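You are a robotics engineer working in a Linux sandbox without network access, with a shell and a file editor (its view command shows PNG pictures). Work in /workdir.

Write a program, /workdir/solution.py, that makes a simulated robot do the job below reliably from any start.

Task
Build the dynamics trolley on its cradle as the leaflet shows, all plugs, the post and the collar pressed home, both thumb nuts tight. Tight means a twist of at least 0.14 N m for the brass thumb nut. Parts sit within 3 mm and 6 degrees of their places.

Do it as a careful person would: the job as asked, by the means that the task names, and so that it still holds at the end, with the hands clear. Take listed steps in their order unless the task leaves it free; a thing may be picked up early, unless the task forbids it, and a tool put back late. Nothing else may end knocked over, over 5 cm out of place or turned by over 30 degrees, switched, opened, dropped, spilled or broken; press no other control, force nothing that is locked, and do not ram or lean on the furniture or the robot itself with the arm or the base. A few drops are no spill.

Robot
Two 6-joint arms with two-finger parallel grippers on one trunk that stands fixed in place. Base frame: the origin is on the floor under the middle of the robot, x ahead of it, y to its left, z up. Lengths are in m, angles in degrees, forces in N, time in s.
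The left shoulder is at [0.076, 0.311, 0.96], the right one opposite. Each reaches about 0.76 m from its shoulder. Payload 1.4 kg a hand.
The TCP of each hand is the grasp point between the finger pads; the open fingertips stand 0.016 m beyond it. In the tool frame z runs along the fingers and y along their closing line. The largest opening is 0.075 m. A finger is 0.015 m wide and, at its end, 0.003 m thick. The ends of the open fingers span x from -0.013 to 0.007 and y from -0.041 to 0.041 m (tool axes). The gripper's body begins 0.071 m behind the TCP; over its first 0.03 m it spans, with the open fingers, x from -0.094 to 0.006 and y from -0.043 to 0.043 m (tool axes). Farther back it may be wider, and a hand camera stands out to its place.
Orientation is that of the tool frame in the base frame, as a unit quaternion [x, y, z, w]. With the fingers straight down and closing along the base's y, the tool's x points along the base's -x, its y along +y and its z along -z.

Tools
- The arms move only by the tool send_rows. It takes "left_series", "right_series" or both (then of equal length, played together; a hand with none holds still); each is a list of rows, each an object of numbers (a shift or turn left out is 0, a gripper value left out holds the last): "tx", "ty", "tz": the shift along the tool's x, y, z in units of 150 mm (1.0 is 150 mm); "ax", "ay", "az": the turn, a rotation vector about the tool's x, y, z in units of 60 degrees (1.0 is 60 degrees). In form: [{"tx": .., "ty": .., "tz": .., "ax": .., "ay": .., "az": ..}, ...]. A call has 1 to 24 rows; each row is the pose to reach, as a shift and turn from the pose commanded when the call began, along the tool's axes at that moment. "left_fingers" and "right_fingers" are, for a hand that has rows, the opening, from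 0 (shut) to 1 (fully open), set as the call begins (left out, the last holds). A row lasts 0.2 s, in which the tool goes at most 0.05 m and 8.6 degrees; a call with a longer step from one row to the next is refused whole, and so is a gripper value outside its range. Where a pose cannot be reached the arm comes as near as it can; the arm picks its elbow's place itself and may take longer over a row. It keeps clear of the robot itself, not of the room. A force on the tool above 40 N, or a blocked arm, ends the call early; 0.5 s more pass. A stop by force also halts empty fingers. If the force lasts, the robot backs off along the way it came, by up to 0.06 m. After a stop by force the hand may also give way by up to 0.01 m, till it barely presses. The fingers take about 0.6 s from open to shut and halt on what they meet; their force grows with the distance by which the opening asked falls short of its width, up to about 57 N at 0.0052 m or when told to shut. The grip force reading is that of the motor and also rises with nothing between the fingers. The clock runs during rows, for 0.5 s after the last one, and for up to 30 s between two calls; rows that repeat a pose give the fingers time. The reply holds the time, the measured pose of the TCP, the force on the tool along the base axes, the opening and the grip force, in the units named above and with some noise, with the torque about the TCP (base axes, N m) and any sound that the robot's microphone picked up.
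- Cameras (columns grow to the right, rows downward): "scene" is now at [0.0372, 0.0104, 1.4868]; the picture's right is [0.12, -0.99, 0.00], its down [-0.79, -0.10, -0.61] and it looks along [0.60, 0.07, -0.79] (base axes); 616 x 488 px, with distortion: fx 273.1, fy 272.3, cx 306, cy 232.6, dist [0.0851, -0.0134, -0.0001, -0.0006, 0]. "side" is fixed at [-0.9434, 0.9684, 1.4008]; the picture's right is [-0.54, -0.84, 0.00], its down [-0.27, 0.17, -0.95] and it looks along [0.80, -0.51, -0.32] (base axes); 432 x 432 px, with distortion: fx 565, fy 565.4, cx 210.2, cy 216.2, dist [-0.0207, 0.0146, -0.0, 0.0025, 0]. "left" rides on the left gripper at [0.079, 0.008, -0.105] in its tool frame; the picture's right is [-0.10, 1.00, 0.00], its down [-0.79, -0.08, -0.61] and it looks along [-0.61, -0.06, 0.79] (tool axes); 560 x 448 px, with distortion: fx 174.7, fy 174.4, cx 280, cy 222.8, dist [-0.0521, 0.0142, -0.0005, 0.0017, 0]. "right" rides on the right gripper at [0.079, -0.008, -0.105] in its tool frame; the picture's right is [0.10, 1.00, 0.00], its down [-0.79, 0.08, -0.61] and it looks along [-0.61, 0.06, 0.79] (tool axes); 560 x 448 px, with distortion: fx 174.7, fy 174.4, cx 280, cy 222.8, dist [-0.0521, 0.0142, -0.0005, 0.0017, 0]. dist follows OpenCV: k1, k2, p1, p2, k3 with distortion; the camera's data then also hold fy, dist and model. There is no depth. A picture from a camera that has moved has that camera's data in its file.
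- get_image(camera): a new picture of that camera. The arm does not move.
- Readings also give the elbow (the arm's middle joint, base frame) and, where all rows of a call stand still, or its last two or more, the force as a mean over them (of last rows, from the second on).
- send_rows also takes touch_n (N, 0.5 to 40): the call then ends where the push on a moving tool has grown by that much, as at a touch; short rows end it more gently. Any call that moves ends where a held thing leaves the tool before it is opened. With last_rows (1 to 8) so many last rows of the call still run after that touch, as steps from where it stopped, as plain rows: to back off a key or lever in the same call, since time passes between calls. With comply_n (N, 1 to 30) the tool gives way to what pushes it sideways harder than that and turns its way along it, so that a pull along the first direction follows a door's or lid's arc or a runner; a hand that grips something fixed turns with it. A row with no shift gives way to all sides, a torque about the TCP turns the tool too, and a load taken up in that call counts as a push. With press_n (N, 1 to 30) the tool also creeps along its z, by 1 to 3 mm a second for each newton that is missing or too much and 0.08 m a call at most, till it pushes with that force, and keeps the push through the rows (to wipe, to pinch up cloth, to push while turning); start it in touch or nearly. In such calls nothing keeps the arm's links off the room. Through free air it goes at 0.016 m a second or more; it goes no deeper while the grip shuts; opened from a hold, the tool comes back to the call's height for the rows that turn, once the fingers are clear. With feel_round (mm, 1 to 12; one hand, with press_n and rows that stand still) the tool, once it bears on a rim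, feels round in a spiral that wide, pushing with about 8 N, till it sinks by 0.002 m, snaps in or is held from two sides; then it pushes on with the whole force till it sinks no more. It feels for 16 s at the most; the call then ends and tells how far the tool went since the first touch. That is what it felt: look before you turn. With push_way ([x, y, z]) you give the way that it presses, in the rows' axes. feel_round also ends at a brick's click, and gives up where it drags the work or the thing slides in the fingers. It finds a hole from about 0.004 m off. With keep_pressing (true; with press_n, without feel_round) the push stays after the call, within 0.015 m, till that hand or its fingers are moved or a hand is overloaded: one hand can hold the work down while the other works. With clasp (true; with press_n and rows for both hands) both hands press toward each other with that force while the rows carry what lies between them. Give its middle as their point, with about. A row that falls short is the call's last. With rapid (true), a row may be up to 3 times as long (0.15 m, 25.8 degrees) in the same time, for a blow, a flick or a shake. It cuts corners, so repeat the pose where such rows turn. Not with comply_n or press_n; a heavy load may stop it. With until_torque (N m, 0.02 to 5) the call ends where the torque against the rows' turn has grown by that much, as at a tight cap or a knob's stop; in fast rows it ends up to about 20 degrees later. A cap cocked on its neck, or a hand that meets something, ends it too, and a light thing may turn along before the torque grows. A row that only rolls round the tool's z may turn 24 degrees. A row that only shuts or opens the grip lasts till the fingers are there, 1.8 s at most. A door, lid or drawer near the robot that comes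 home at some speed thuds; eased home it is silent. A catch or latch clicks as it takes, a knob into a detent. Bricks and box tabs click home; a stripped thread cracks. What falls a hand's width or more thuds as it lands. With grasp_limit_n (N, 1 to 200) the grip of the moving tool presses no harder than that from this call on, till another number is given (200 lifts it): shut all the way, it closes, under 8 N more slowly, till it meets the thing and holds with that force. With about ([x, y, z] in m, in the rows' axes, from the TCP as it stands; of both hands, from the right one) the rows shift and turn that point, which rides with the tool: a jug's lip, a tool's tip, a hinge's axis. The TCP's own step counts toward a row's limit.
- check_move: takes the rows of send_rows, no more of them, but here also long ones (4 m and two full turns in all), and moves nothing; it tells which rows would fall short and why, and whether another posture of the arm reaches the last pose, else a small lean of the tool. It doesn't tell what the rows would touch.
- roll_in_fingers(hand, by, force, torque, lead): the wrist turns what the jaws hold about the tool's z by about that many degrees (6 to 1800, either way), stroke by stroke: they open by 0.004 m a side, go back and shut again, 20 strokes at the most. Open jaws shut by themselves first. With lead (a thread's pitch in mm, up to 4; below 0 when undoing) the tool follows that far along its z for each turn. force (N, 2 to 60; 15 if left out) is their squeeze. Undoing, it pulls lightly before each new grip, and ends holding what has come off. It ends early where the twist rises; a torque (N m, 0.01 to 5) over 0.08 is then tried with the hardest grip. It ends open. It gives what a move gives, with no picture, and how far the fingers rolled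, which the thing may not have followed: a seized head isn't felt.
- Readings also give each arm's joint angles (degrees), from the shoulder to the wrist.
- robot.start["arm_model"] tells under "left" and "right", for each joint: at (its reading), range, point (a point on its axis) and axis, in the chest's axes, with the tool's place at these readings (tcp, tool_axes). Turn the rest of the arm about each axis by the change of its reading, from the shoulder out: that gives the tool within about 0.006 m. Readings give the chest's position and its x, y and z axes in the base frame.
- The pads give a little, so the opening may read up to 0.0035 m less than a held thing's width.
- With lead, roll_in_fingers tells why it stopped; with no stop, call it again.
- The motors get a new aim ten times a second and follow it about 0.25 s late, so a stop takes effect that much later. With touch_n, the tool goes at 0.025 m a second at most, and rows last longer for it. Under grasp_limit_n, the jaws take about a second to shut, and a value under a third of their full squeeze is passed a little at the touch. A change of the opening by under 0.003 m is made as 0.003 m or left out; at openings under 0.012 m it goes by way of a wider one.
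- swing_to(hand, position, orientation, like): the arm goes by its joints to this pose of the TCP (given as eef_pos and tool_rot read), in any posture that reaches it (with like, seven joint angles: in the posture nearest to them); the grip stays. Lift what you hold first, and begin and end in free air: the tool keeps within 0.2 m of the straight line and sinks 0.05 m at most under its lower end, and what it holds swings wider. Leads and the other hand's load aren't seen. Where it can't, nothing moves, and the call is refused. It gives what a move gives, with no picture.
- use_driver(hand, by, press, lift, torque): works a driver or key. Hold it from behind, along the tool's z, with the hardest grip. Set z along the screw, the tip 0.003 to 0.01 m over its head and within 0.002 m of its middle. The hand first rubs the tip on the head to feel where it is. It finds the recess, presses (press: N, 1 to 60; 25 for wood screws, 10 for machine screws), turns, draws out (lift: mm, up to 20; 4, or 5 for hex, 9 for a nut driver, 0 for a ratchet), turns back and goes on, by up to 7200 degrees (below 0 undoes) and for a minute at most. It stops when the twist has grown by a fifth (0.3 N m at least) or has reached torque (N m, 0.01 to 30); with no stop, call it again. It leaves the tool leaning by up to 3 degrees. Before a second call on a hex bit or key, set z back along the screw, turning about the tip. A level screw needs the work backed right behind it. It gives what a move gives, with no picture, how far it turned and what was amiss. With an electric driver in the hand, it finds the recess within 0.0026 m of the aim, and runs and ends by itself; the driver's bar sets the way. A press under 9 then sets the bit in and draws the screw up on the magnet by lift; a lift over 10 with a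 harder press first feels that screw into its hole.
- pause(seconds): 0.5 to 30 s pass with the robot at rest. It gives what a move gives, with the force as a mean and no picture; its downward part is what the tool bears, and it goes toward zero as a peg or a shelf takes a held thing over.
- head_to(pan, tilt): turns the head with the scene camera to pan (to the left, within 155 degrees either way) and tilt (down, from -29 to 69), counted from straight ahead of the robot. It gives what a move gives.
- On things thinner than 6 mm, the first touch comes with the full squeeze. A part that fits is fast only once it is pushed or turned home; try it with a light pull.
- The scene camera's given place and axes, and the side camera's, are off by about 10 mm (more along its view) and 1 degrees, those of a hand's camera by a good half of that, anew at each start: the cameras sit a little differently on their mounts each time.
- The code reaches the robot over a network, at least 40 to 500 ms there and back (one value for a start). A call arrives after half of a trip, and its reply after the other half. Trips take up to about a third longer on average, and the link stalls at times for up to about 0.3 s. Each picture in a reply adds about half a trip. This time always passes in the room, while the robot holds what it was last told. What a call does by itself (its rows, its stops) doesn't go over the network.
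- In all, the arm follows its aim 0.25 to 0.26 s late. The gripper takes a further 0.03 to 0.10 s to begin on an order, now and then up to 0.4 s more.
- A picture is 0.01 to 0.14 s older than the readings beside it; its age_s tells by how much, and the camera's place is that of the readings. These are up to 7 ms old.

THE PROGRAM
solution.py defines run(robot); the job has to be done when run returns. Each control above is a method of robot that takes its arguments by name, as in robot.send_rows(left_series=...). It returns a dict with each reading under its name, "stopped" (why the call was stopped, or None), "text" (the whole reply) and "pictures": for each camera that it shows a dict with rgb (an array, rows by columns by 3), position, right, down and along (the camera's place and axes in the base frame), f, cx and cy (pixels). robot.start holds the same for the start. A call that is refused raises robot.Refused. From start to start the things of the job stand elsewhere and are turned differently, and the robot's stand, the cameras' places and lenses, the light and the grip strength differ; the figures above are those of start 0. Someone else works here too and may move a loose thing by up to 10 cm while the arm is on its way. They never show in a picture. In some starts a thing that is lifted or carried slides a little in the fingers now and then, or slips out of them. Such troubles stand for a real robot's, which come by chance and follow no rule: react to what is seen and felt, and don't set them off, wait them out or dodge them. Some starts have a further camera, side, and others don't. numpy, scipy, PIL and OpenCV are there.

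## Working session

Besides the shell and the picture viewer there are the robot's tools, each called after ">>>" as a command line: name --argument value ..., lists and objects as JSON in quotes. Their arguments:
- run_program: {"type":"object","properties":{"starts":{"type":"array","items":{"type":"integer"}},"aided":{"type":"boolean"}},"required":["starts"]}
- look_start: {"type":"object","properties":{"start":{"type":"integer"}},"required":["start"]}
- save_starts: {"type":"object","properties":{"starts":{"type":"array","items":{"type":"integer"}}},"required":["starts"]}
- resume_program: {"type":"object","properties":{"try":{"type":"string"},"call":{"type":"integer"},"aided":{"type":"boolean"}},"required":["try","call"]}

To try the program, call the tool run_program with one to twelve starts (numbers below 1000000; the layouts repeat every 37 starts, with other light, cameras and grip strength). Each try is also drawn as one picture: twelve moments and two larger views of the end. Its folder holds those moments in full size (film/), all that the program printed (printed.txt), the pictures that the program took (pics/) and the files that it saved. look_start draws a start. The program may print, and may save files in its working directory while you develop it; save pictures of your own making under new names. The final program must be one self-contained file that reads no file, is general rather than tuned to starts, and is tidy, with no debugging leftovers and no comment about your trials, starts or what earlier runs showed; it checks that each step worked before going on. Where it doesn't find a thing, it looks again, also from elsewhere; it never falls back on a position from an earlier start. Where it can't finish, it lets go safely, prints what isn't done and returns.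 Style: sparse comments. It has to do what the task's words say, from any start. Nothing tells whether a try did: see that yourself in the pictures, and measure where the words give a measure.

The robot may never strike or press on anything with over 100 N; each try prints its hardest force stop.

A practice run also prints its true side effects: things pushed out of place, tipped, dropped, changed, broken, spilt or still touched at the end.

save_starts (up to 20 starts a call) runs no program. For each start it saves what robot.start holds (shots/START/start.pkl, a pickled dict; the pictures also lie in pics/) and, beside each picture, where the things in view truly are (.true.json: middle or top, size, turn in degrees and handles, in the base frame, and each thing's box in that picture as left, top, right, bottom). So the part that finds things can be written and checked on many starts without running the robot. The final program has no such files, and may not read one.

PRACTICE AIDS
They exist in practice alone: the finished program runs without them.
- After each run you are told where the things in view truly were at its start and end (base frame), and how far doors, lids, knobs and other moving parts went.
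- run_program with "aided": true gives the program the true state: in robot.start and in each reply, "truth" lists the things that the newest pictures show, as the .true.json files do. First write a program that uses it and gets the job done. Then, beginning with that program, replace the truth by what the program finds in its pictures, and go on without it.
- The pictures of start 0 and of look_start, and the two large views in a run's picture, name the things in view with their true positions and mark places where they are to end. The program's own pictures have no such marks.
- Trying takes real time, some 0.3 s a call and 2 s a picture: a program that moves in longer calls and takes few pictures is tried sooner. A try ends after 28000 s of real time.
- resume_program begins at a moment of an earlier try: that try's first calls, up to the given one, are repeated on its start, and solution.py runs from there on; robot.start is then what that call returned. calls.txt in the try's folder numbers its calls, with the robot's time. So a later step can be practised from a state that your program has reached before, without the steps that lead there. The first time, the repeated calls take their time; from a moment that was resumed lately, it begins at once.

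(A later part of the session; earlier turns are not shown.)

```bash
cd /workdir; cat src/a_geom.py src/b_models.py
```

```text
"""Builds the dynamics trolley. Lengths are in mm, poses are 4 x 4 matrices."""
import bisect
import collections
import contextlib
import functools
import heapq
import itertools

import cv2
import numpy as np
from scipy.spatial import ConvexHull
from scipy.spatial.transform import Rotation

EX, EY, EZ = np.eye(3)
HANDS = ('left', 'right')


def at(x=0.0, y=0.0, z=0.0):
    T = np.eye(4)
    T[:3, 3] = x, y, z
    return T


def step(d):
    """The pose for a shift d[:3] and a rotation vector d[3:]."""
    T = at(*d[:3])
    T[:3, :3] = cv2.Rodrigues(np.array(d[3:], float))[0]
    return T


def rotvec(R):
    w = np.array([R[2, 1] - R[1, 2], R[0, 2] - R[2, 0], R[1, 0] - R[0, 1]]) / 2
    s, c = np.linalg.norm(w), (R[0, 0] + R[1, 1] + R[2, 2] - 1) / 2
    if s > 1e-6:
        return w * np.arctan2(s, c) / s
    return w if c > 0 else Rotation.from_matrix(R[:3, :3]).as_rotvec()


def unstep(T):
    return np.r_[T[:3, 3], rotvec(T)]


def turn(axis, degrees):
    return step(np.r_[0, 0, 0, np.asarray(axis) * np.radians(degrees)])


def inv(T):
    out = T.copy()
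    out[..., :3, :3] = np.swapaxes(T[..., :3, :3], -1, -2)
    out[..., :3, 3:] = -out[..., :3, :3] @ T[..., :3, 3:]
    return out


def apply(T, points):
    if T.ndim == 2:
        return np.asarray(points) @ T[:3, :3].T + T[:3, 3]
    return points @ np.swapaxes(T[..., :3, :3], -1, -2) + T[..., None, :3, 3]


def blend(A, B, share):
    return A @ step(unstep(inv(A) @ B) * share)


def angle(A, B):
    return np.degrees(np.linalg.norm(rotvec(A[:3, :3].T @ B[:3, :3])))


def norm(v):
    return np.linalg.norm(v, axis=-1)


def unit(v):
    return v / np.maximum(norm(v)[..., None], 1e-12)


def skew(v):
    return np.array([[0, -v[2], v[1]], [v[2], 0, -v[0]], [-v[1], v[0], 0]])


def twist_map(T):
    """Maps a small step in the frame T to a twist about the world's origin."""
    R = T[:3, :3]
    return np.block([[R, skew(T[:3, 3]) @ R], [np.zeros((3, 3)), R]])


class Solid:
    """A convex piece of one colour. Colour None hides what lies behind it."""

    def __init__(self, corners, colour, drawn=True, hard=True):
        self.corners = np.array(corners, float)
        self.colour = colour
        self.drawn = drawn and colour is not None
        self.hard = hard
        self.hull = ConvexHull(self.corners)
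        eq = self.hull.equations
        self.planes = eq[np.unique(eq.round(5) + 0.0, axis=0, return_index=True)[1]]

    def edges(self):
        """Corner pairs with the normals of the two faces that meet there."""
        hull = self.hull
        for a, (simplex, others) in enumerate(zip(hull.simplices, hull.neighbors)):
            for k, b in enumerate(others):
                n, m = hull.equations[a, :3], hull.equations[b, :3]
                if a < b and n @ m < 0.9999:
                    yield simplex[k - 1], simplex[k - 2], n, m


def box(x, y, z, colour, **kw):
    """Each extent is a pair of bounds or a half width."""
    spans = [(-s, s) if np.isscalar(s) else s for s in (x, y, z)]
    return Solid(list(itertools.product(*spans)), colour, **kw)


def rod(axis, centre, span, radius, colour, tip=None, **kw):
    """A cylinder or cone along axis 0, 1 or 2; centre gives the two other coordinates."""
    a = np.linspace(0, 2 * np.pi, 32 if radius > 8 else 20, endpoint=False)
    ring = np.c_[np.cos(a), np.sin(a)]
    ends = zip(span, (radius, radius if tip is None else tip))
    return Solid(np.vstack([np.insert(ring * r + centre, axis, h, 1) for h, r in ends]), colour, **kw)


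def hole(x, y, z, radius, colour):
    return rod(2, (x, y), (z - 0.1, z + 0.05), radius, colour, hard=False)


class Shape:
    def __init__(self, *solids):
        self.solids = solids
        self.corners = np.vstack([s.corners for s in solids])
        self.low = np.array([s.corners.min(0) for s in solids])
        self.high = np.array([s.corners.max(0) for s in solids])
        self.centres = (self.low + self.high) / 2
        self.radii = norm(self.high - self.low) / 2
        self.centre = (self.low.min(0) + self.high.max(0)) / 2
        self.radius = norm(self.corners - self.centre).max()
        self.colours = np.array([s.colour or (-1, -1, -1) for s in solids], float)
        rows, first = [], 0
        for k, s in enumerate(solids):
            for i, j, n, m in s.edges() if s.drawn else ():
                length = norm(s.corners[j] - s.corners[i])
                count = int(length / 0.9) + 1
                t = (np.arange(count) + 0.5) / count
                rows.append(np.c_[t, np.tile(np.r_[first + i, first + j, k, length / count, n, m], (count, 1))])
            first += len(s.corners)
        rows = np.vstack(rows) if rows else np.zeros((0, 11))
        self.share, self.ends, self.owner = rows[:, :1], rows[:, 1:3].astype(int), rows[:, 3].astype(int)
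        self.length, self.faces = rows[:, 4], rows[:, 5:].reshape(-1, 2, 3)
        a, b = self.corners[self.ends.T]
        self.points, self.tangents = a + (b - a) * self.share, unit(b - a)
        self._skins = {}

    def skin(self, spacing):
        """Points on the surface, for clearance checks."""
        if spacing not in self._skins:
            hard = [s for s in self.solids if s.hard]
            points = [s.corners for s in hard]
            for tri in np.vstack([s.corners[s.hull.simplices] for s in hard]):
                n = int(norm(tri - np.roll(tri, 1, 0)).max() / spacing) + 1
                points.append(np.array([(i, j, n - i - j) for i in range(n + 1) for j in range(n + 1 - i)]) / n @ tri)
            points = np.vstack(points)
            self._skins[spacing] = points[np.unique(np.round(points / spacing) + 0.0, axis=0, return_index=True)[1]]
        return self._skins[spacing]

    def distance(self, points, limit):
        """Lower bounds of the points' distances to the shape, at most limit; negative inside."""
        out = np.full(points.shape[:-1], float(limit))
        near = ((points > self.low.min(0) - limit) & (points < self.high.max(0) + limit)).all(-1)
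        if near.any():
            points, best = points[near], out[near]
            for k in np.flatnonzero((self.low - limit < points.max(0)).all(1) & (self.high + limit > points.min(0)).all(1)):
                solid = self.solids[k]
                gap = np.maximum(self.low[k] - points, points - self.high[k])
                close = np.flatnonzero(np.maximum(np.maximum(gap[:, 0], gap[:, 1]), gap[:, 2]) < best)
                if solid.hard and len(close):
                    inner = (solid.planes[:, :3] @ points[close].T + solid.planes[:, 3:]).max(0)
                    inner = np.where(inner > 0, np.maximum(inner, norm(np.maximum(gap[close], 0))), inner)
                    best[close] = np.minimum(best[close], inner)
            out[near] = best
        return out


def cast(origin, rays, bodies):
    """For each ray the first hit among (shape, pose) pairs: body, solid and colour, as lit from above."""
    depth = np.full(len(rays), np.inf)
    body, solid = np.full((2, len(rays)), -1)
    colour = np.full((len(rays), 3), -1.0)
    for b, (shape, T) in enumerate(bodies):
        o = (origin - T[:3, 3]) @ T[:3, :3]
        c = shape.centre - o
        chosen = np.arange(len(rays))
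        if c @ c > shape.radius ** 2:
            chosen = np.flatnonzero(rays @ (T[:3, :3] @ c) > np.sqrt(c @ c - shape.radius ** 2))
            if not len(chosen):
                continue
        d = rays[chosen] @ T[:3, :3]
        c = shape.centres - o
        reach = (c * c).sum(1) - shape.radii ** 2
        near = c @ d.T > np.where(reach > 0, np.sqrt(np.abs(reach)), -np.inf)[:, None]
        for k in np.flatnonzero(near.any(1)):
            planes = shape.solids[k].planes
            rate = planes[:, :3] @ d[near[k]].T
            t = -(planes[:, :3] @ o + planes[:, 3])[:, None] / np.where(rate == 0, 1e-12, rate)
            entries = np.where(rate < 0, t, -np.inf)
            enter = entries.max(0)
            i = chosen[near[k]]
            hit = (enter > 0) & (enter < np.where(rate < 0, np.inf, t).min(0)) & (enter < depth[i])
            i, light = i[hit], 0.79 + 0.28 * (planes[entries[:, hit].argmax(0), :3] @ T[2, :3])
            depth[i], body[i], solid[i], colour[i] = enter[hit], b, k, shape.colours[k] * light[:, None]
    return body, solid, colour
GREY, WOOD, PLATE, BROWN = (140, 140, 129), (164, 129, 86), (60, 60, 60), (112, 76, 46)
BLUE, WHITE, RED, GREEN = (33, 58, 106), (212, 208, 202), (168, 45, 36), (50, 107, 62)
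YELLOW, BRASS, BLACK, IRON = (185, 146, 40), (145, 113, 45), (40, 39, 41), (66, 65, 70)
STEEL, ALLOY, FINGER, WALL = (160, 157, 155), (150, 148, 152), (66, 63, 62), (220, 215, 210)
BOTH = (-1, 1)
TABLE = 740.0


def pins(*places):
    return [rod(2, p, span, 2, (215, 213, 215), tip) for p in places for span, tip in (((-7, 0), 2), ((-7, -10), 0.7))]


def room_shapes(x, y):
    """The table top and what stands around it, for a cradle at x, y."""
    top = box((x - 243, x + 555), (y - 733, y + 800), (-30, 0), GREY, drawn=False)
    others = [box((-400, 150), 420, (600, 885), (70, 68, 70), drawn=False),
              box((-500, 2500), 2500, (-10, 0), (80, 80, 82), drawn=False),
              box((x + 560, x + 570), 2500, (0, 2500), WALL, drawn=False),
              box((-500, 1300), (y - 745, y - 733), (0, 2500), WALL, drawn=False),
              box((-500, 1300), (2000, 2010), (0, 2500), WALL, drawn=False),
              box((x + 165, x + 330), (y - 270, y + 270), (TABLE, TABLE + 260), (215, 208, 195), drawn=False),
              box((x + 25, x + 285), (y + 495, y + 780), (TABLE, TABLE + 50), None)]
    return Shape(top), Shape(*others)


def cradle_shape():
    solids = [box(147.7, 58.5, (0, 15.5), PLATE), box(130, 24.6, (15.5, 35.1), BROWN)]
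    for s in BOTH:
        solids.append(box((s * 130.5, s * 138.7), 24.6, (15.5, 39.2), BROWN))
        solids += [box((s * 37.5, s * 52.6), (t * 29.5, t * 36.5), (15.5, 39.2), BROWN) for t in BOTH]
    return Shape(*solids)


def chassis_shape():
    solids = [box(130, 29, (35.1, 38.8), BLUE)]
    for s, end, shade in ((-1, WHITE, (85, 82, 76)), (1, RED, (75, 12, 12))):
        solids += [box((s * 110, s * 130), 29, (38.8, 50.7), end), box(84.6, (s * 24.1, s * 29), (38.8, 50.7), BLUE),
                   rod(2, (s * 52, 0), (38.8, 65), 8, BLUE), rod(2, (s * 52, 0), (65, 82.7), 3, STEEL),
                   box((s * 31, s * 33.3), 17.8, (38.8, 47), BLUE, drawn=False)]
        for t in BOTH:
            x, wall = s * 88 + t * 12.5, (t * 24.1, t * 29)
            solids += [box((x - 7.2, x + 7.2), 8.6, (38.8, 49.2), BLUE), hole(x, 0, 49.2, 2.7, (8, 13, 26)),
                       hole(s * 120, t * 9, 50.7, 2.7, shade), box((s * 91.4, s * 110), wall, (38.8, 50.7), BLUE),
                       box((s * 84.6, s * 91.4), wall, (38.8, 43.7), (185, 182, 176)),
                       box((s * 13, s * 31), (t * 15.6, t * 17.8), (38.8, 47), BLUE, drawn=False)]
    return Shape(*solids)


@functools.lru_cache(64)
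def hand_shape(hand, opening):
    """The gripper in its tool frame, with its camera and wrist."""
    levels = [(16, 5.8, -4.7, -0.25, 2.4), (6, 6.2, -15.6, -0.05, 3.9), (-4, 5, -23.7, 0.2, 6.5),
              (-16, 6.5, -35.4, 1.1, 8.6), (-30, 6, -47, 1.7, 15), (-50, 6.5, -80, 2, 28)]
    side = 7.8 if hand == 'left' else -7.8
    solids = [box((-94, 7), 44, (-102, -57), None), rod(2, (-44, 0), (-205, -102), 33, None),
              box((-12, 74), (side - 5, side + 5), (-120, -109), None),
              box((73, 100), (side - 13, side + 13), (-129, -106), None)]
    for s in BOTH:
        rings = [[(x, s * (opening / 2 + y), z) for x, y in ((front, face), (front, out), (back, face), (back, 0.4 * face + 0.6 * out))]
                 for z, front, back, face, out in levels]
        solids += [Solid(rings[k] + rings[k + 1], FINGER, drawn=k < 4) for k in range(5)]
        solids.append(box((-92, 7), (s * (opening / 2 + 2), s * (opening / 2 + 29)), (-70, -50), None))
    return Shape(*solids)


@functools.lru_cache(None)
def hand_skin(hand, fine):
    """Points on the shut gripper, and the side to which each goes as it opens."""
    shape = hand_shape(hand, 20)
    frame, fingers = Shape(*shape.solids[:4]), Shape(*shape.solids[4:])
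    if fine:
        tips, rest = fingers.skin(2.5), fingers.skin(6)
        points = [frame.skin(11), tips[tips[:, 2] > -6], rest[rest[:, 2] <= -6]]
    else:
        corners = np.unique(fingers.corners, axis=0)
        points = [Shape(shape.solids[0], shape.solids[3]).corners, corners[np.isin(corners[:, 2], (16, 6, -16, -50))]]
    side = np.r_[np.zeros(len(points[0])), np.sign(np.vstack(points[1:])[:, 1])][:, None] * EY
    return np.vstack(points) - 10 * side, side


def hand_points(hand, opening, fine=True):
    points, side = hand_skin(hand, fine)
    return points + side * np.asarray(opening)[..., None, None] / 2


class Kind:
    """A sort of part. holds: (pose, half sizes, axes along which the fingers may close).

    turns: how many turns about z leave it unchanged. weight is in N. shows: the least score that it has in a picture.
    corner: the slopes along x and y with which it is lowered. poke: the opening of fingers that press on its top.
    """

    def __init__(self, solids, holds, turns, pressed=False, weight=0.15, squeeze=200, flips=False, shows=0.25, corner=(0, 0), poke=0):
        self.shape = Shape(*solids)
        self.holds, self.pressed, self.weight, self.squeeze = holds, pressed, weight, squeeze
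        self.round, self.flips, self.shows = turns > 2, flips, shows
        self.same = np.array([turn(EZ, 360 * k / turns) @ turn(EX, 180 * f) for f in range(1 + flips) for k in range(turns)])
        self.colour, self.corner, self.poke = solids[0].colour, np.r_[corner, 0], poke

    def rocked(self, x, y):
        """The turn that takes the corner on those sides down."""
        return step(np.r_[0, 0, 0, np.cross(EZ, self.corner * (x, y, 0))])

    def grips(self):
        return make_grips(self)


def disc(radius, height, bore, colour, shade, **kw):
    solids = [rod(2, (0, 0), (0, height), radius, colour), hole(0, 0, height, bore, shade)]
    return Kind(solids, [(at(z=height / 2), (0, radius, height / 2), 'y')], 24, **kw)


def make_kinds():
    plug = pins((0, -9), (0, 9))
    block = [(at(0, y, 8.8), (8.7, 7.7, 8.8), 'x') for y in (-8, 8)] + [(at(z=8.8), (8.7, 15.7, 8.8), 'xy')]
    wheels = [rod(2, (0, 0), (-36.5, 36.5), 2.4, (135, 130, 128))]
    for s in BOTH:
        wheels += [rod(2, (0, 0), (s * 36.5, s * 43.8), 23, BLACK), rod(2, (0, 0), (s * 36.4, s * 43.9), 19.8, (190, 183, 172)),
                   rod(2, (0, 0), (s * 31, s * 36.5), 5, (180, 173, 162), drawn=False)]
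    deck = [box(105, 27, (0, 6.2), ALLOY), rod(2, (0, 0), (6.2, 13.8), 12.8, BLACK), hole(0, 0, 13.8, 4, (12, 12, 12)),
            box((-100, -80), 20, (6.2, 11), GREEN)]
    for s in BOTH:
        deck += [hole(s * 52, 0, 6.2, 3.3, (60, 55, 52)), hole(-90, s * 9, 11, 2.5, (18, 50, 25))]
    boss = [(turn(EZ, yaw) @ at(z=10), (12.8, 0, 3.8), 'x') for yaw in range(-60, 61, 15)]
    ring = rod(2, (-14, 0), (7.9, 10.1), 8, None)
    return {
        'wheel set': Kind(wheels, [(at(z=16.5), (0, 2.4, 8), 'y'), (at(z=40.1), (0, 23, 3.6), 'y'),
                                   (at(15, 0, 40.1), (7, 10, 3.7), 'z')], 24, weight=0.4, flips=True),
        'ballast': Kind([box(30, 15, (0, 20), IRON)], [(at(z=10), (30, 15, 10), 'xy')], 2, weight=2.6, corner=(0.05, 0.1)),
        'keeper': Kind([box(19.8, 8.6, (0, 14), YELLOW)] + pins((-12.5, 0), (12.5, 0)),
                       [(at(z=7), (19.8, 8.6, 7), 'xyz'), (at(11, 0, 7), (8.8, 8.6, 7), 'y')], 2, True),
        'tow eye': Kind([box(8.7, 15.7, (0, 17.6), WHITE), ring] + plug, block, 1, True),
        'buffer': Kind([box(8.7, 15.7, (0, 17.6), RED), rod(0, (0, 9), (8.7, 18), 3.8, STEEL),
                        rod(0, (0, 9), (18, 27.3), 7.8, BLACK)] + plug, block, 1, True),
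        'deck': Kind(deck, [(at(z=3.1), (15, 27, 3.1), 'y'), *boss], 1, weight=1.5),
        'nut': Kind([rod(2, (0, 0), (4, 14), 10.8, BRASS), rod(2, (0, 0), (0, 4), 7, BRASS), hole(0, 0, 14, 3.2, (45, 30, 10))],
                    [(at(z=9), (0, 10.5, 5), 'y')], 24),
        'post': Kind([rod(2, (0, 0), (0, 46), 5.6, (128, 124, 122)), rod(2, (0, 0), (-13, 0), 3.8, STEEL)],
                     [(at(z=30), (0, 5.6, 15), 'y')], 24, True, shows=-1),
        'brass mass': disc(24, 7, 6.5, BRASS, (110, 85, 55), weight=1),
        'red mass': disc(24, 11, 6.5, RED, (80, 25, 20), weight=1),
        'clip': Kind([box(9.6, 13.8, (0, 15.4), GREEN), box(14.8, 7, (12, 31.8), GREEN)] + plug,
                     [(at(z=23), (14.8, 7, 8.8), 'xy'), (at(z=7.5), (9.6, 13.8, 7.5), 'xy')], 2, True),
        'collar': disc(12, 14, 6.4, (52, 51, 54), (20, 18, 17), pressed=True, poke=15),
        'card': Kind([box(45, 1, (0, 25.8), BLACK)] + [box((s * 20.2, s * 45), 1, (25.8, 55), BLACK) for s in BOTH],
                     [(at(32.6, 0, 42), (12.4, 1, 13), 'y'), (at(z=19), (18, 1, 6.8), 'y')], 2),
    }


ON_ITS_WHEELS = turn(EX, 90)
BOARD = box(125, 140, (0, 22), WOOD)
BOARDS = [
    ([box((s * 60, s * 85), (76, 124), (22, 32), WOOD, drawn=False) for s in BOTH]
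     + [hole(83 + s * 12.5, y, 22, 3.3, (55, 38, 20)) for s in BOTH for y in (-105, -45)],
     [('deck', at(0, 100, 32)), ('ballast', at(-60, 35, 22)), ('wheel set', at(-76, -75, 45) @ ON_ITS_WHEELS),
      ('wheel set', at(2, -75, 45) @ ON_ITS_WHEELS), ('keeper', at(83, -45, 22)), ('keeper', at(83, -105, 22))]),
    ([box(30, (110 + s * 1.5, 110 + s * 9), (22, 34), (160, 120, 78)) for s in BOTH],
     [('card', at(0, 110, 22)), ('clip', at(-85, 45, 22)), ('tow eye', at(-5, 45, 22)), ('buffer', at(65, 45, 22)),
      ('brass mass', at(-80, -25, 32)), ('brass mass', at(0, -25, 32)), ('red mass', at(80, -25, 32)),
      ('nut', at(-85, -100, 22)), ('nut', at(-20, -100, 22)), ('collar', at(35, -100, 22)), ('post', at(85, -100, 22))]),
]
# The leaflet's steps: the part, what carries it, its place there, and its way from the first touch to that place.
STEPS = [
    ('wheel set', 'chassis', at(88, 0, 46.2) @ ON_ITS_WHEELS, 8), ('wheel set', 'chassis', at(-88, 0, 46.2) @ ON_ITS_WHEELS, 8),
    ('ballast', 'chassis', at(0, 0, 38.8), 8),
    ('keeper', 'chassis', at(88, 0, 49.2), 10), ('keeper', 'chassis', at(-88, 0, 49.2), 10),
    ('tow eye', 'chassis', at(-120, 0, 50.7), 10), ('buffer', 'chassis', at(120, 0, 50.7), 10),
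    ('deck', 'chassis', at(0, 0, 65), 17.7),
    ('nut', 'chassis', at(-52, 0, 77), 5.8), ('nut', 'chassis', at(52, 0, 77), 5.8),
    ('post', 'deck', at(0, 0, 13.8), 13),
    ('brass mass', 'deck', at(0, 0, 13.8), 46), ('brass mass', 'deck', at(0, 0, 20.8), 39), ('red mass', 'deck', at(0, 0, 27.8), 32),
    ('clip', 'deck', at(-90, 0, 11), 10), ('collar', 'deck', at(0, 0, 38.8), 21),
    ('card', 'clip', at(0, 0, 15.4), 16.4),
]
```

```bash
cd /workdir; cat src/c_view.py src/d_chain.py src/e_belief.py
```

```text
def tone(rgb):
    """Log brightness and two log colour ratios; their differences ignore exposure and tint."""
    log = np.log(rgb + np.float32(14))
    return log @ np.array([[0.2, 0.9, -0.45], [0.25, -0.9, -0.45], [0.1, 0, 0.9]], np.float32)


def likeness(tones, colour):
    return np.exp(-0.5 * (((tones - tone(np.array(colour))) / (0.25, 0.16, 0.22)) ** 2).sum(-1))


def lookup(image, uv):
    flat = np.asarray(uv, np.float32).reshape(-1, 2)
    padded = np.zeros((len(flat) // 512 * 512 + 512, 2), np.float32)
    padded[:len(flat)] = flat
    out = cv2.remap(image, padded.reshape(-1, 512, 2), None, cv2.INTER_LINEAR, borderMode=cv2.BORDER_REPLICATE)
    return out.reshape(len(padded), -1)[:len(flat)].reshape(uv.shape[:-1] + (-1,))


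class Picture:
    def __init__(self, data):
        self.rgb = np.asarray(data['rgb'], np.float32)
        self.f = np.array([data['f'], data.get('fy', data['f'])])
        self.middle = np.array([data['cx'], data['cy']])
        self.dist = np.array(data.get('dist', np.zeros(5)), float)
        self.size = np.array(self.rgb.shape[1::-1])
        self.stated = at(*np.array(data['position']) * 1000)
        self.stated[:3, :3] = Rotation.from_matrix(np.c_[data['right'], data['down'], data['along']]).as_matrix()
        self._tones = {}

    def tones(self, blur):
        if blur not in self._tones:
            self._tones[blur] = tone(cv2.GaussianBlur(self.rgb, (0, 0), blur))
        return self._tones[blur]

    def project(self, points):
        """Pixels of points in the camera's frame."""
        z = np.maximum(points[..., 2], 1e-3)
        x, y = np.clip(points[..., 0] / z, -3, 3), np.clip(points[..., 1] / z, -3, 3)
        k1, k2, p1, p2, k3 = self.dist
        r2 = x * x + y * y
        s = np.minimum(r2, 5.0 if self.f[0] < 200 else 2.6)
        gain = 1 + s * (k1 + s * (k2 + s * k3))
        u = x * gain + 2 * p1 * x * y + p2 * (r2 + 2 * x * x)
        v = y * gain + 2 * p2 * x * y + p1 * (r2 + 2 * y * y)
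        return np.stack([u, v], -1) * self.f + self.middle

    def rays(self, uv):
        K = np.array([[self.f[0], 0, self.middle[0]], [0, self.f[1], self.middle[1]], [0, 0, 1]])
        xy = cv2.undistortPoints(np.asarray(uv, float).reshape(-1, 1, 2), K, self.dist)[:, 0]
        return unit(np.c_[xy, np.ones(len(xy))])

    def slopes(self, camera, points):
        """Pixels of world points, and their change with a shift of the points."""
        local = apply(inv(camera), points)
        uv = self.project(local)
        return uv, np.stack([self.project(local + 0.01 * e) - uv for e in camera[:3, :3]], -1) * 100

    def inside(self, uv, margin=3):
        return ((uv > margin) & (uv < self.size - 1 - margin)).all(-1)


class Outline:
    """The visible colour edges of some of the bodies, as a camera should show them."""

    def __init__(self, picture, camera, bodies, wanted, spacing=2.0, width=1.6):
        eye, back = camera[:3, 3], inv(camera)
        parts = []
        for b in wanted:
            shape, T = bodies[b]
            sight = shape.points - apply(inv(T), eye)
            facing = np.einsum('nkj,nj->nk', shape.faces, sight) < 0
            k = np.flatnonzero(facing[:, 0] != facing[:, 1])
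            local = apply(back @ T, shape.points[k])
            seen = (local[:, 2] > 15) & picture.inside(picture.project(local))
            k, local = k[seen], local[seen]
            ahead = picture.project(local + 0.01 * shape.tangents[k] @ (back @ T)[:3, :3].T)
            run = np.cumsum(norm(ahead - picture.project(local)) * 100 * shape.length[k]) / spacing
            k = k[np.diff(np.floor(run), prepend=0) > 0]
            out = unit(np.cross(shape.tangents[k], sight[k]))
            out *= np.sign((out * shape.faces[k].sum(1)).sum(1))[:, None]
            R = T[:3, :3].T
            parts.append((np.full(len(k), b), k, shape.owner[k], apply(T, shape.points[k]), shape.tangents[k] @ R, out @ R))
        body, index, owner, points, tangents, out = map(np.concatenate, zip(*parts))
        uv, slope = picture.slopes(camera, points)
        along = unit(np.einsum('nij,nj->ni', slope, tangents))
        normal = np.c_[-along[:, 1], along[:, 0]]
        rate = np.einsum('ni,nij,nj->n', normal, slope, out)
        normal *= np.sign(rate)[:, None]
        offsets = np.array([-width, -0.4, 0.4, width])[:, None, None] / np.maximum(np.abs(rate), 0.05)[:, None]
        hit, solid, colour = cast(eye, unit(points + offsets * out - eye).reshape(-1, 3), bodies)
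        hit, solid, colour = hit.reshape(4, -1), solid.reshape(4, -1), colour.reshape(4, -1, 3)
        inner, outer = 0.4 * colour[0] + 0.6 * colour[1], 0.6 * colour[2] + 0.4 * colour[3]
        keep = (hit[1] == body) & (solid[1] == owner) & (colour[:, :, 0] >= 0).all(0)
        keep &= norm(tone(np.abs(colour[2])) - tone(np.abs(colour[1]))) > 0.17
        self.picture = picture
        self.body, self.index, self.points = body[keep], index[keep], points[keep]
        self.uv, self.slope, self.normal = uv[keep], slope[keep], normal[keep]
        self.inner, self.outer, self.behind = inner[keep], outer[keep], hit[2][keep]
        self.contrast = tone(self.outer) - tone(self.inner)

    def motion(self):
        """How each edge point's pixel follows a twist of its body about the world's origin."""
        return np.concatenate([self.slope, np.cross(self.points[:, None], self.slope)], 2)

    def match(self, uv=None, blur=0.7, reach=1.5, pick=slice(None)):
        """Per edge point, from 1 where the picture has the expected contrast down to -1."""
        uv = self.uv[pick] if uv is None else uv
        tones, shift, wanted = self.picture.tones(blur), self.normal[pick] * reach, self.contrast[pick]
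        found = lookup(tones, uv + shift) - lookup(tones, uv - shift)
        wanted = wanted.astype(np.float32)
        agree = np.einsum('...i,...i->...', found, wanted)
        return 2 * agree / (np.einsum('...i,...i->...', found, found) + (wanted ** 2).sum(-1) + 0.004)

    def measure(self, uv, reach):
        """How far each edge lies from uv along its normal, in pixels, and a weight for that."""
        s = np.arange(-reach - 1.0, reach + 1.01, 0.5)
        side = np.c_[self.normal[:, 1], -self.normal[:, 0]][:, None] * 0.7
        line = uv[:, None] + s[:, None] * self.normal[:, None]
        rgb = sum(lookup(self.picture.rgb, line + k * side) for k in (-1, 0, 1)) / 3
        change = self.outer - self.inner
        grey = unit(self.outer + self.inner)
        way = change - 0.6 * grey * (change * grey).sum(1, keepdims=True)
        profile = np.einsum('nsc,nc->ns', rgb, way / (way * change).sum(1, keepdims=True))
        rise = profile[:, 2:] - profile[:, :-2]
        mid = rise[:, 1:-1]
        peak = (mid >= rise[:, :-2]) & (mid >= rise[:, 2:])
        k = np.argmax(peak * np.minimum(mid, 0.6) * np.exp(-0.5 * (s[2:-2] / reach) ** 2), 1)
        n = np.arange(len(k))
        a, b, c = rise[n, k], rise[n, k + 1], rise[n, k + 2]
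        offset = s[k + 2] + 0.25 * np.clip((a - c) / np.minimum(a - 2 * b + c, -1e-6), -1, 1)
        weight = peak[n, k] * np.clip(b / 0.2, 0, 1) * np.clip(b * norm(change) / 14, 0, 1)
        return offset, weight * np.clip(self.match(uv + offset[:, None] * self.normal) * 2, 0, 1)
class Chain:
    """The kinematics of one arm."""

    STRAIGHT = np.radians([0, 0, 90, 0, 90, 0])

    def __init__(self, model, chest):
        self.used = norm(np.array(model['axis'])) > 0.5
        self.limits = np.radians(model['range'])[self.used]
        self.zero = np.radians(model['at'])[self.used]
        self.points = (np.array(model['point'])[self.used] + chest) * 1000
        self.axes = unit(np.array(model['axis'])[self.used])
        self.tool = at(*(np.array(model['tcp']) + chest) * 1000)
        self.tool[:3, :3] = Rotation.from_matrix(np.transpose(model['tool_axes'])).as_matrix()
        self.tool, self.points, self.axes = self.frames(self.STRAIGHT)
        self.zero = self.STRAIGHT
        self.signs = np.sign((self.axes * [EZ, -EY, -EY, -EY, EZ, EX]).sum(1))
        self.wrist = np.r_[self.points[4, :2], self.points[5, 2]]

    def frames(self, q):
        """The tool's pose, and a point on each joint's axis with its direction."""
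        R, t = np.eye(3), np.zeros(3)
        points, axes = np.empty((2, 6, 3))
        for j, (point, axis) in enumerate(zip(self.points, self.axes)):
            points[j], axes[j] = R @ point + t, R @ axis
            R = R @ cv2.Rodrigues(axis * (q[j] - self.zero[j]))[0]
            t = points[j] - R @ point
        T = at(*t)
        T[:3, :3] = R
        return T @ self.tool, points, axes

    def pose(self, q):
        return self.frames(q)[0]

    def jacobian(self, q, point=np.zeros(3)):
        """Shift of a point that rides with the tool, and the tool's turn, for each joint."""
        _, points, axes = self.frames(q)
        return np.vstack([np.cross(axes, point - points).T, axes.T])

    def solve(self, T):
        """Joint angles for one or many poses; NaN where the arm is too short."""
        D = T @ inv(self.tool)
        ahead, side = D[..., :3, 0], D[..., :3, 1]
        wrist = D[..., :3, :3] @ self.wrist + D[..., :3, 3]
        flat = (wrist - self.points[0])[..., :2] @ [1, 1j]
        yaw = np.angle(flat)
        aim = ahead[..., :2] @ [1, 1j] * np.exp(-1j * yaw)
        pitch = np.arctan2(ahead[..., 2], aim.real)
        shoulder, elbow, hand, end = np.vstack([self.points[1:4], self.wrist])[:, ::2] @ [1, 1j]
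        upper, fore = elbow - shoulder, hand - elbow
        goal = self.points[0, 0] + np.abs(flat) + 1j * wrist[..., 2] - shoulder - (end - hand) * np.exp(1j * pitch)
        cosine = (np.abs(goal) ** 2 - abs(upper) ** 2 - abs(fore) ** 2) / (2 * abs(upper * fore))
        bend = -np.arccos(np.where(np.abs(cosine) <= 1, cosine, np.nan)) - np.angle(fore / upper)
        with np.errstate(invalid='ignore'):
            lift = np.angle(goal / (upper + fore * np.exp(1j * bend)))
        up = np.stack([-np.sin(pitch) * np.cos(yaw), -np.sin(pitch) * np.sin(yaw), np.cos(pitch)], -1)
        roll = np.arctan2((side * up).sum(-1), (side * np.cross(up, ahead)).sum(-1))
        angles = np.stack([yaw, lift, bend, pitch - lift - bend, np.arcsin(np.clip(aim.imag, -1, 1)), roll], -1)
        return self.STRAIGHT + ((angles + np.pi) % (2 * np.pi) - np.pi) * self.signs

    def room(self, q, ease=0):
        """Degrees left to the nearest joint limit or awkward posture; ease lets the posture be so much more awkward."""
        low = np.maximum(self.limits[:, 0], np.radians(np.array([-100, -60, 22, -90, 15, -180]) - ease))
        high = np.minimum(self.limits[:, 1], np.radians(np.array([100, 110, 160, 90, 165, 180]) + ease))
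        return np.nan_to_num(np.degrees(np.minimum(q - low, high - q).min(-1)), nan=-99.0)
def spread(shift, degrees):
    """Standard deviations of a pose, from a number or three for its shift and for its turn."""
    return np.r_[np.ones(3) * shift, np.ones(3) * np.radians(degrees)]


class Belief:
    """One Kalman filter over all poses and over the errors of the arms and cameras."""

    def __init__(self):
        self.cover = np.zeros((0, 0))
        self.owners = []
        self.random = np.random.default_rng(0)

    def enrol(self, owner, sigma):
        n = len(self.cover)
        self.cover = np.pad(self.cover, (0, len(sigma)))
        self.cover[n:, n:] = np.diag(np.square(sigma))
        self.owners.append(owner)
        return slice(n, n + len(sigma))

    def nudge(self, change):
        for owner in self.owners:
            owner.nudge(change[owner.slot])

    def save(self):
        return self.cover.copy(), [(owner.parent, owner.local.copy()) for owner in self.owners]

    def restore(self, saved):
        self.cover = saved[0].copy()
        for owner, (parent, local) in zip(self.owners, saved[1]):
            owner.parent, owner.local = parent, local.copy()

    def between(self, body, other):
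        """How the body's pose relative to the other follows the filter's state, in the body's frame."""
        return twist_map(inv(body.pose)) @ (body.twists() - other.twists())

    def doubt(self, body, other):
        A = self.between(body, other)
        return A @ self.cover @ A.T

    def learn(self, A, gap, sigma):
        gain = np.linalg.solve(A @ self.cover @ A.T + np.diag(np.square(sigma)), A @ self.cover).T
        self.nudge(gain @ gap)
        self.cover -= gain @ A @ self.cover
        self.cover = (self.cover + self.cover.T) / 2

    def search(self, picture, camera, bodies, group, anchor):
        """Tries many poses of the group within its doubt; returns the best as a step in the anchor's frame."""
        scene = [(b.shape, b.pose) for b in bodies]
        wanted = [bodies.index(b) for b in group]
        frame, view, doubt = anchor.pose, camera.pose, self.doubt(anchor, camera)
        best, cloud, prior = np.eye(4), 1.7 * doubt, np.linalg.pinv(doubt, 1e-12)
        for blur, count in ((2.5, 3000), (1.6, 1500), (1.0, 900), (0.7, 500)):
            move = frame @ best @ inv(frame)
            for k in wanted:
                scene[k] = bodies[k].shape, move @ bodies[k].pose
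            outline = Outline(picture, view, scene, wanted, 2.0, 1.6)
            if len(outline.uv) < 10:
                break
            pick = self.random.permutation(len(outline.uv))[:200]
            steps = self.random.multivariate_normal(np.zeros(6), cloud, count, check_valid='ignore')
            steps[0] = 0
            shifts = np.einsum('nij,kj->kni', outline.motion()[pick] @ twist_map(frame @ best), steps)
            if blur > 1 and np.median(norm(shifts)) < 1.2 * blur:
                continue
            total = steps + unstep(best)
            score = outline.match(outline.uv[pick] + shifts, blur, 1.2 * blur + 0.7, pick).mean(1)
            top = np.argsort(0.002 * ((total @ prior) * total).sum(1) - score)[:25]
            best, cloud = best @ step(steps[top[0]]), np.cov(steps[top].T) + 0.02 * cloud
        return unstep(best)

    def fit(self, picture, camera, bodies, group):
        """Matches a group that moves as one to the picture; returns how well each body shows."""
        saved, anchor, n = self.save(), group[0], len(self.cover)
        wanted = [bodies.index(b) for b in group]

        def trace():
            return Outline(picture, camera.pose, [(b.shape, b.pose) for b in bodies], wanted)

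        outline, total = trace(), np.zeros(n)
        if len(outline.uv) < 10:
            return {}
        A = self.between(anchor, camera)
        motion = outline.motion() @ twist_map(anchor.pose) @ A
        if np.median(((motion @ self.cover) * motion).sum((1, 2))) > 1.0:
            found = self.search(picture, camera, bodies, group, anchor)
            total = self.cover @ A.T @ np.linalg.solve(A @ self.cover @ A.T + 1e-12 * np.eye(6), found)
            self.nudge(total)
            outline = trace()
        for reach in (3, 2, 2):
            if len(outline.uv) < 10:
                self.restore(saved)
                return {}
            offset, weight = outline.measure(outline.uv, reach)
            across = np.einsum('ni,nij->nj', outline.normal, outline.motion())
            members = [(outline.body == k, bodies[k].twists() - camera.twists()) for k in wanted if k in outline.body]
            change = np.zeros(n)
            for _ in range(4):
                H, g = np.zeros((n, n)), np.zeros(n)
                for own, twists in members:
                    J, r = across[own], offset[own]
                    w = weight[own] / (1 + ((r - J @ (twists @ change)) / (reach / 3)) ** 2)
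                    w /= 0.3 ** 2 * (1 + w.sum() / 60)
                    # Blur may swell or shrink a whole outline, so its size says little.
                    swell = J.T @ w / (w.sum() + 0.25 ** -2)
                    H += twists.T @ (J.T @ (J * w[:, None]) - np.outer(swell, J.T @ w)) @ twists
                    g += twists.T @ (J.T @ (w * r) - swell * (w @ r))
                after = np.linalg.solve(np.eye(n) + self.cover @ H, self.cover)
                change = after @ (g + H @ total) - total
            self.nudge(change)
            total += change
            outline = trace()
            if norm(change @ np.swapaxes(motion, 1, 2)).max() < 0.4:
                break
        match = outline.match() if len(outline.uv) else np.zeros(0)
        if len(match) < 10 or match.mean() < 0.22:
            self.restore(saved)
            return {b: 0.0 for b in group}
        self.cover = (after + after.T) / 2
        return {bodies[k]: match[outline.body == k].mean() for k in wanted if (outline.body == k).sum() >= 8}

    def see(self, picture, camera, bodies, wanted):
        """Learns from one picture, group by group, the large and well known things first."""
        todo, scores = list(wanted), {}
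        while todo:
            anchor = todo[0]
            slack = [np.diag(self.doubt(b, anchor)) @ np.repeat([1, b.shape.radius ** 2], 3) for b in todo]
            group = [b for b, s in zip(todo, slack) if s < 2.0 ** 2]
            scores.update(self.fit(picture, camera, bodies, group))
            todo = [b for b in todo if b not in group]
        return scores


class Body:
    """A rigid thing, placed relative to its parent."""

    def __init__(self, belief, name, shape, parent, local, sigma):
        self.belief, self.name, self.shape, self.parent, self.local = belief, name, shape, parent, local.copy()
        self.slot = belief.enrol(self, sigma)

    @property
    def pose(self):
        return self.local if self.parent is None else self.parent.pose @ self.local

    @property
    def middle(self):
        return apply(self.pose, self.shape.centre) if self.shape else self.pose[:3, 3]

    def nudge(self, change):
        self.local = self.local @ step(change)

    def twists(self):
        out = np.zeros((6, len(self.belief.cover))) if self.parent is None else self.parent.twists()
        out[:, self.slot] = twist_map(self.pose)
        return out

    def attach(self, parent):
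        """Gives the body a new parent and leaves it where it is."""
        F = np.eye(len(self.belief.cover))
        F[self.slot] = self.belief.between(self, parent)
        self.belief.cover = F @ self.belief.cover @ F.T
        self.parent, self.local = parent, inv(parent.pose) @ self.pose

    def loosen(self, sigma, frame=None):
        """Adds doubt, given about the body's middle along the axes of a frame (the world's if None)."""
        axes = at(*self.middle)
        if frame is not None:
            axes[:3, :3] = frame[:3, :3]
        G = twist_map(inv(self.pose) @ axes) * sigma
        self.belief.cover[self.slot, self.slot] += G @ G.T

    def put(self, parent, local, sigma):
        """Forgets what was known and starts again from this place."""
        self.parent, self.local = parent, local.copy()
        self.belief.cover[self.slot] = self.belief.cover[:, self.slot] = 0
        self.loosen(sigma)
```

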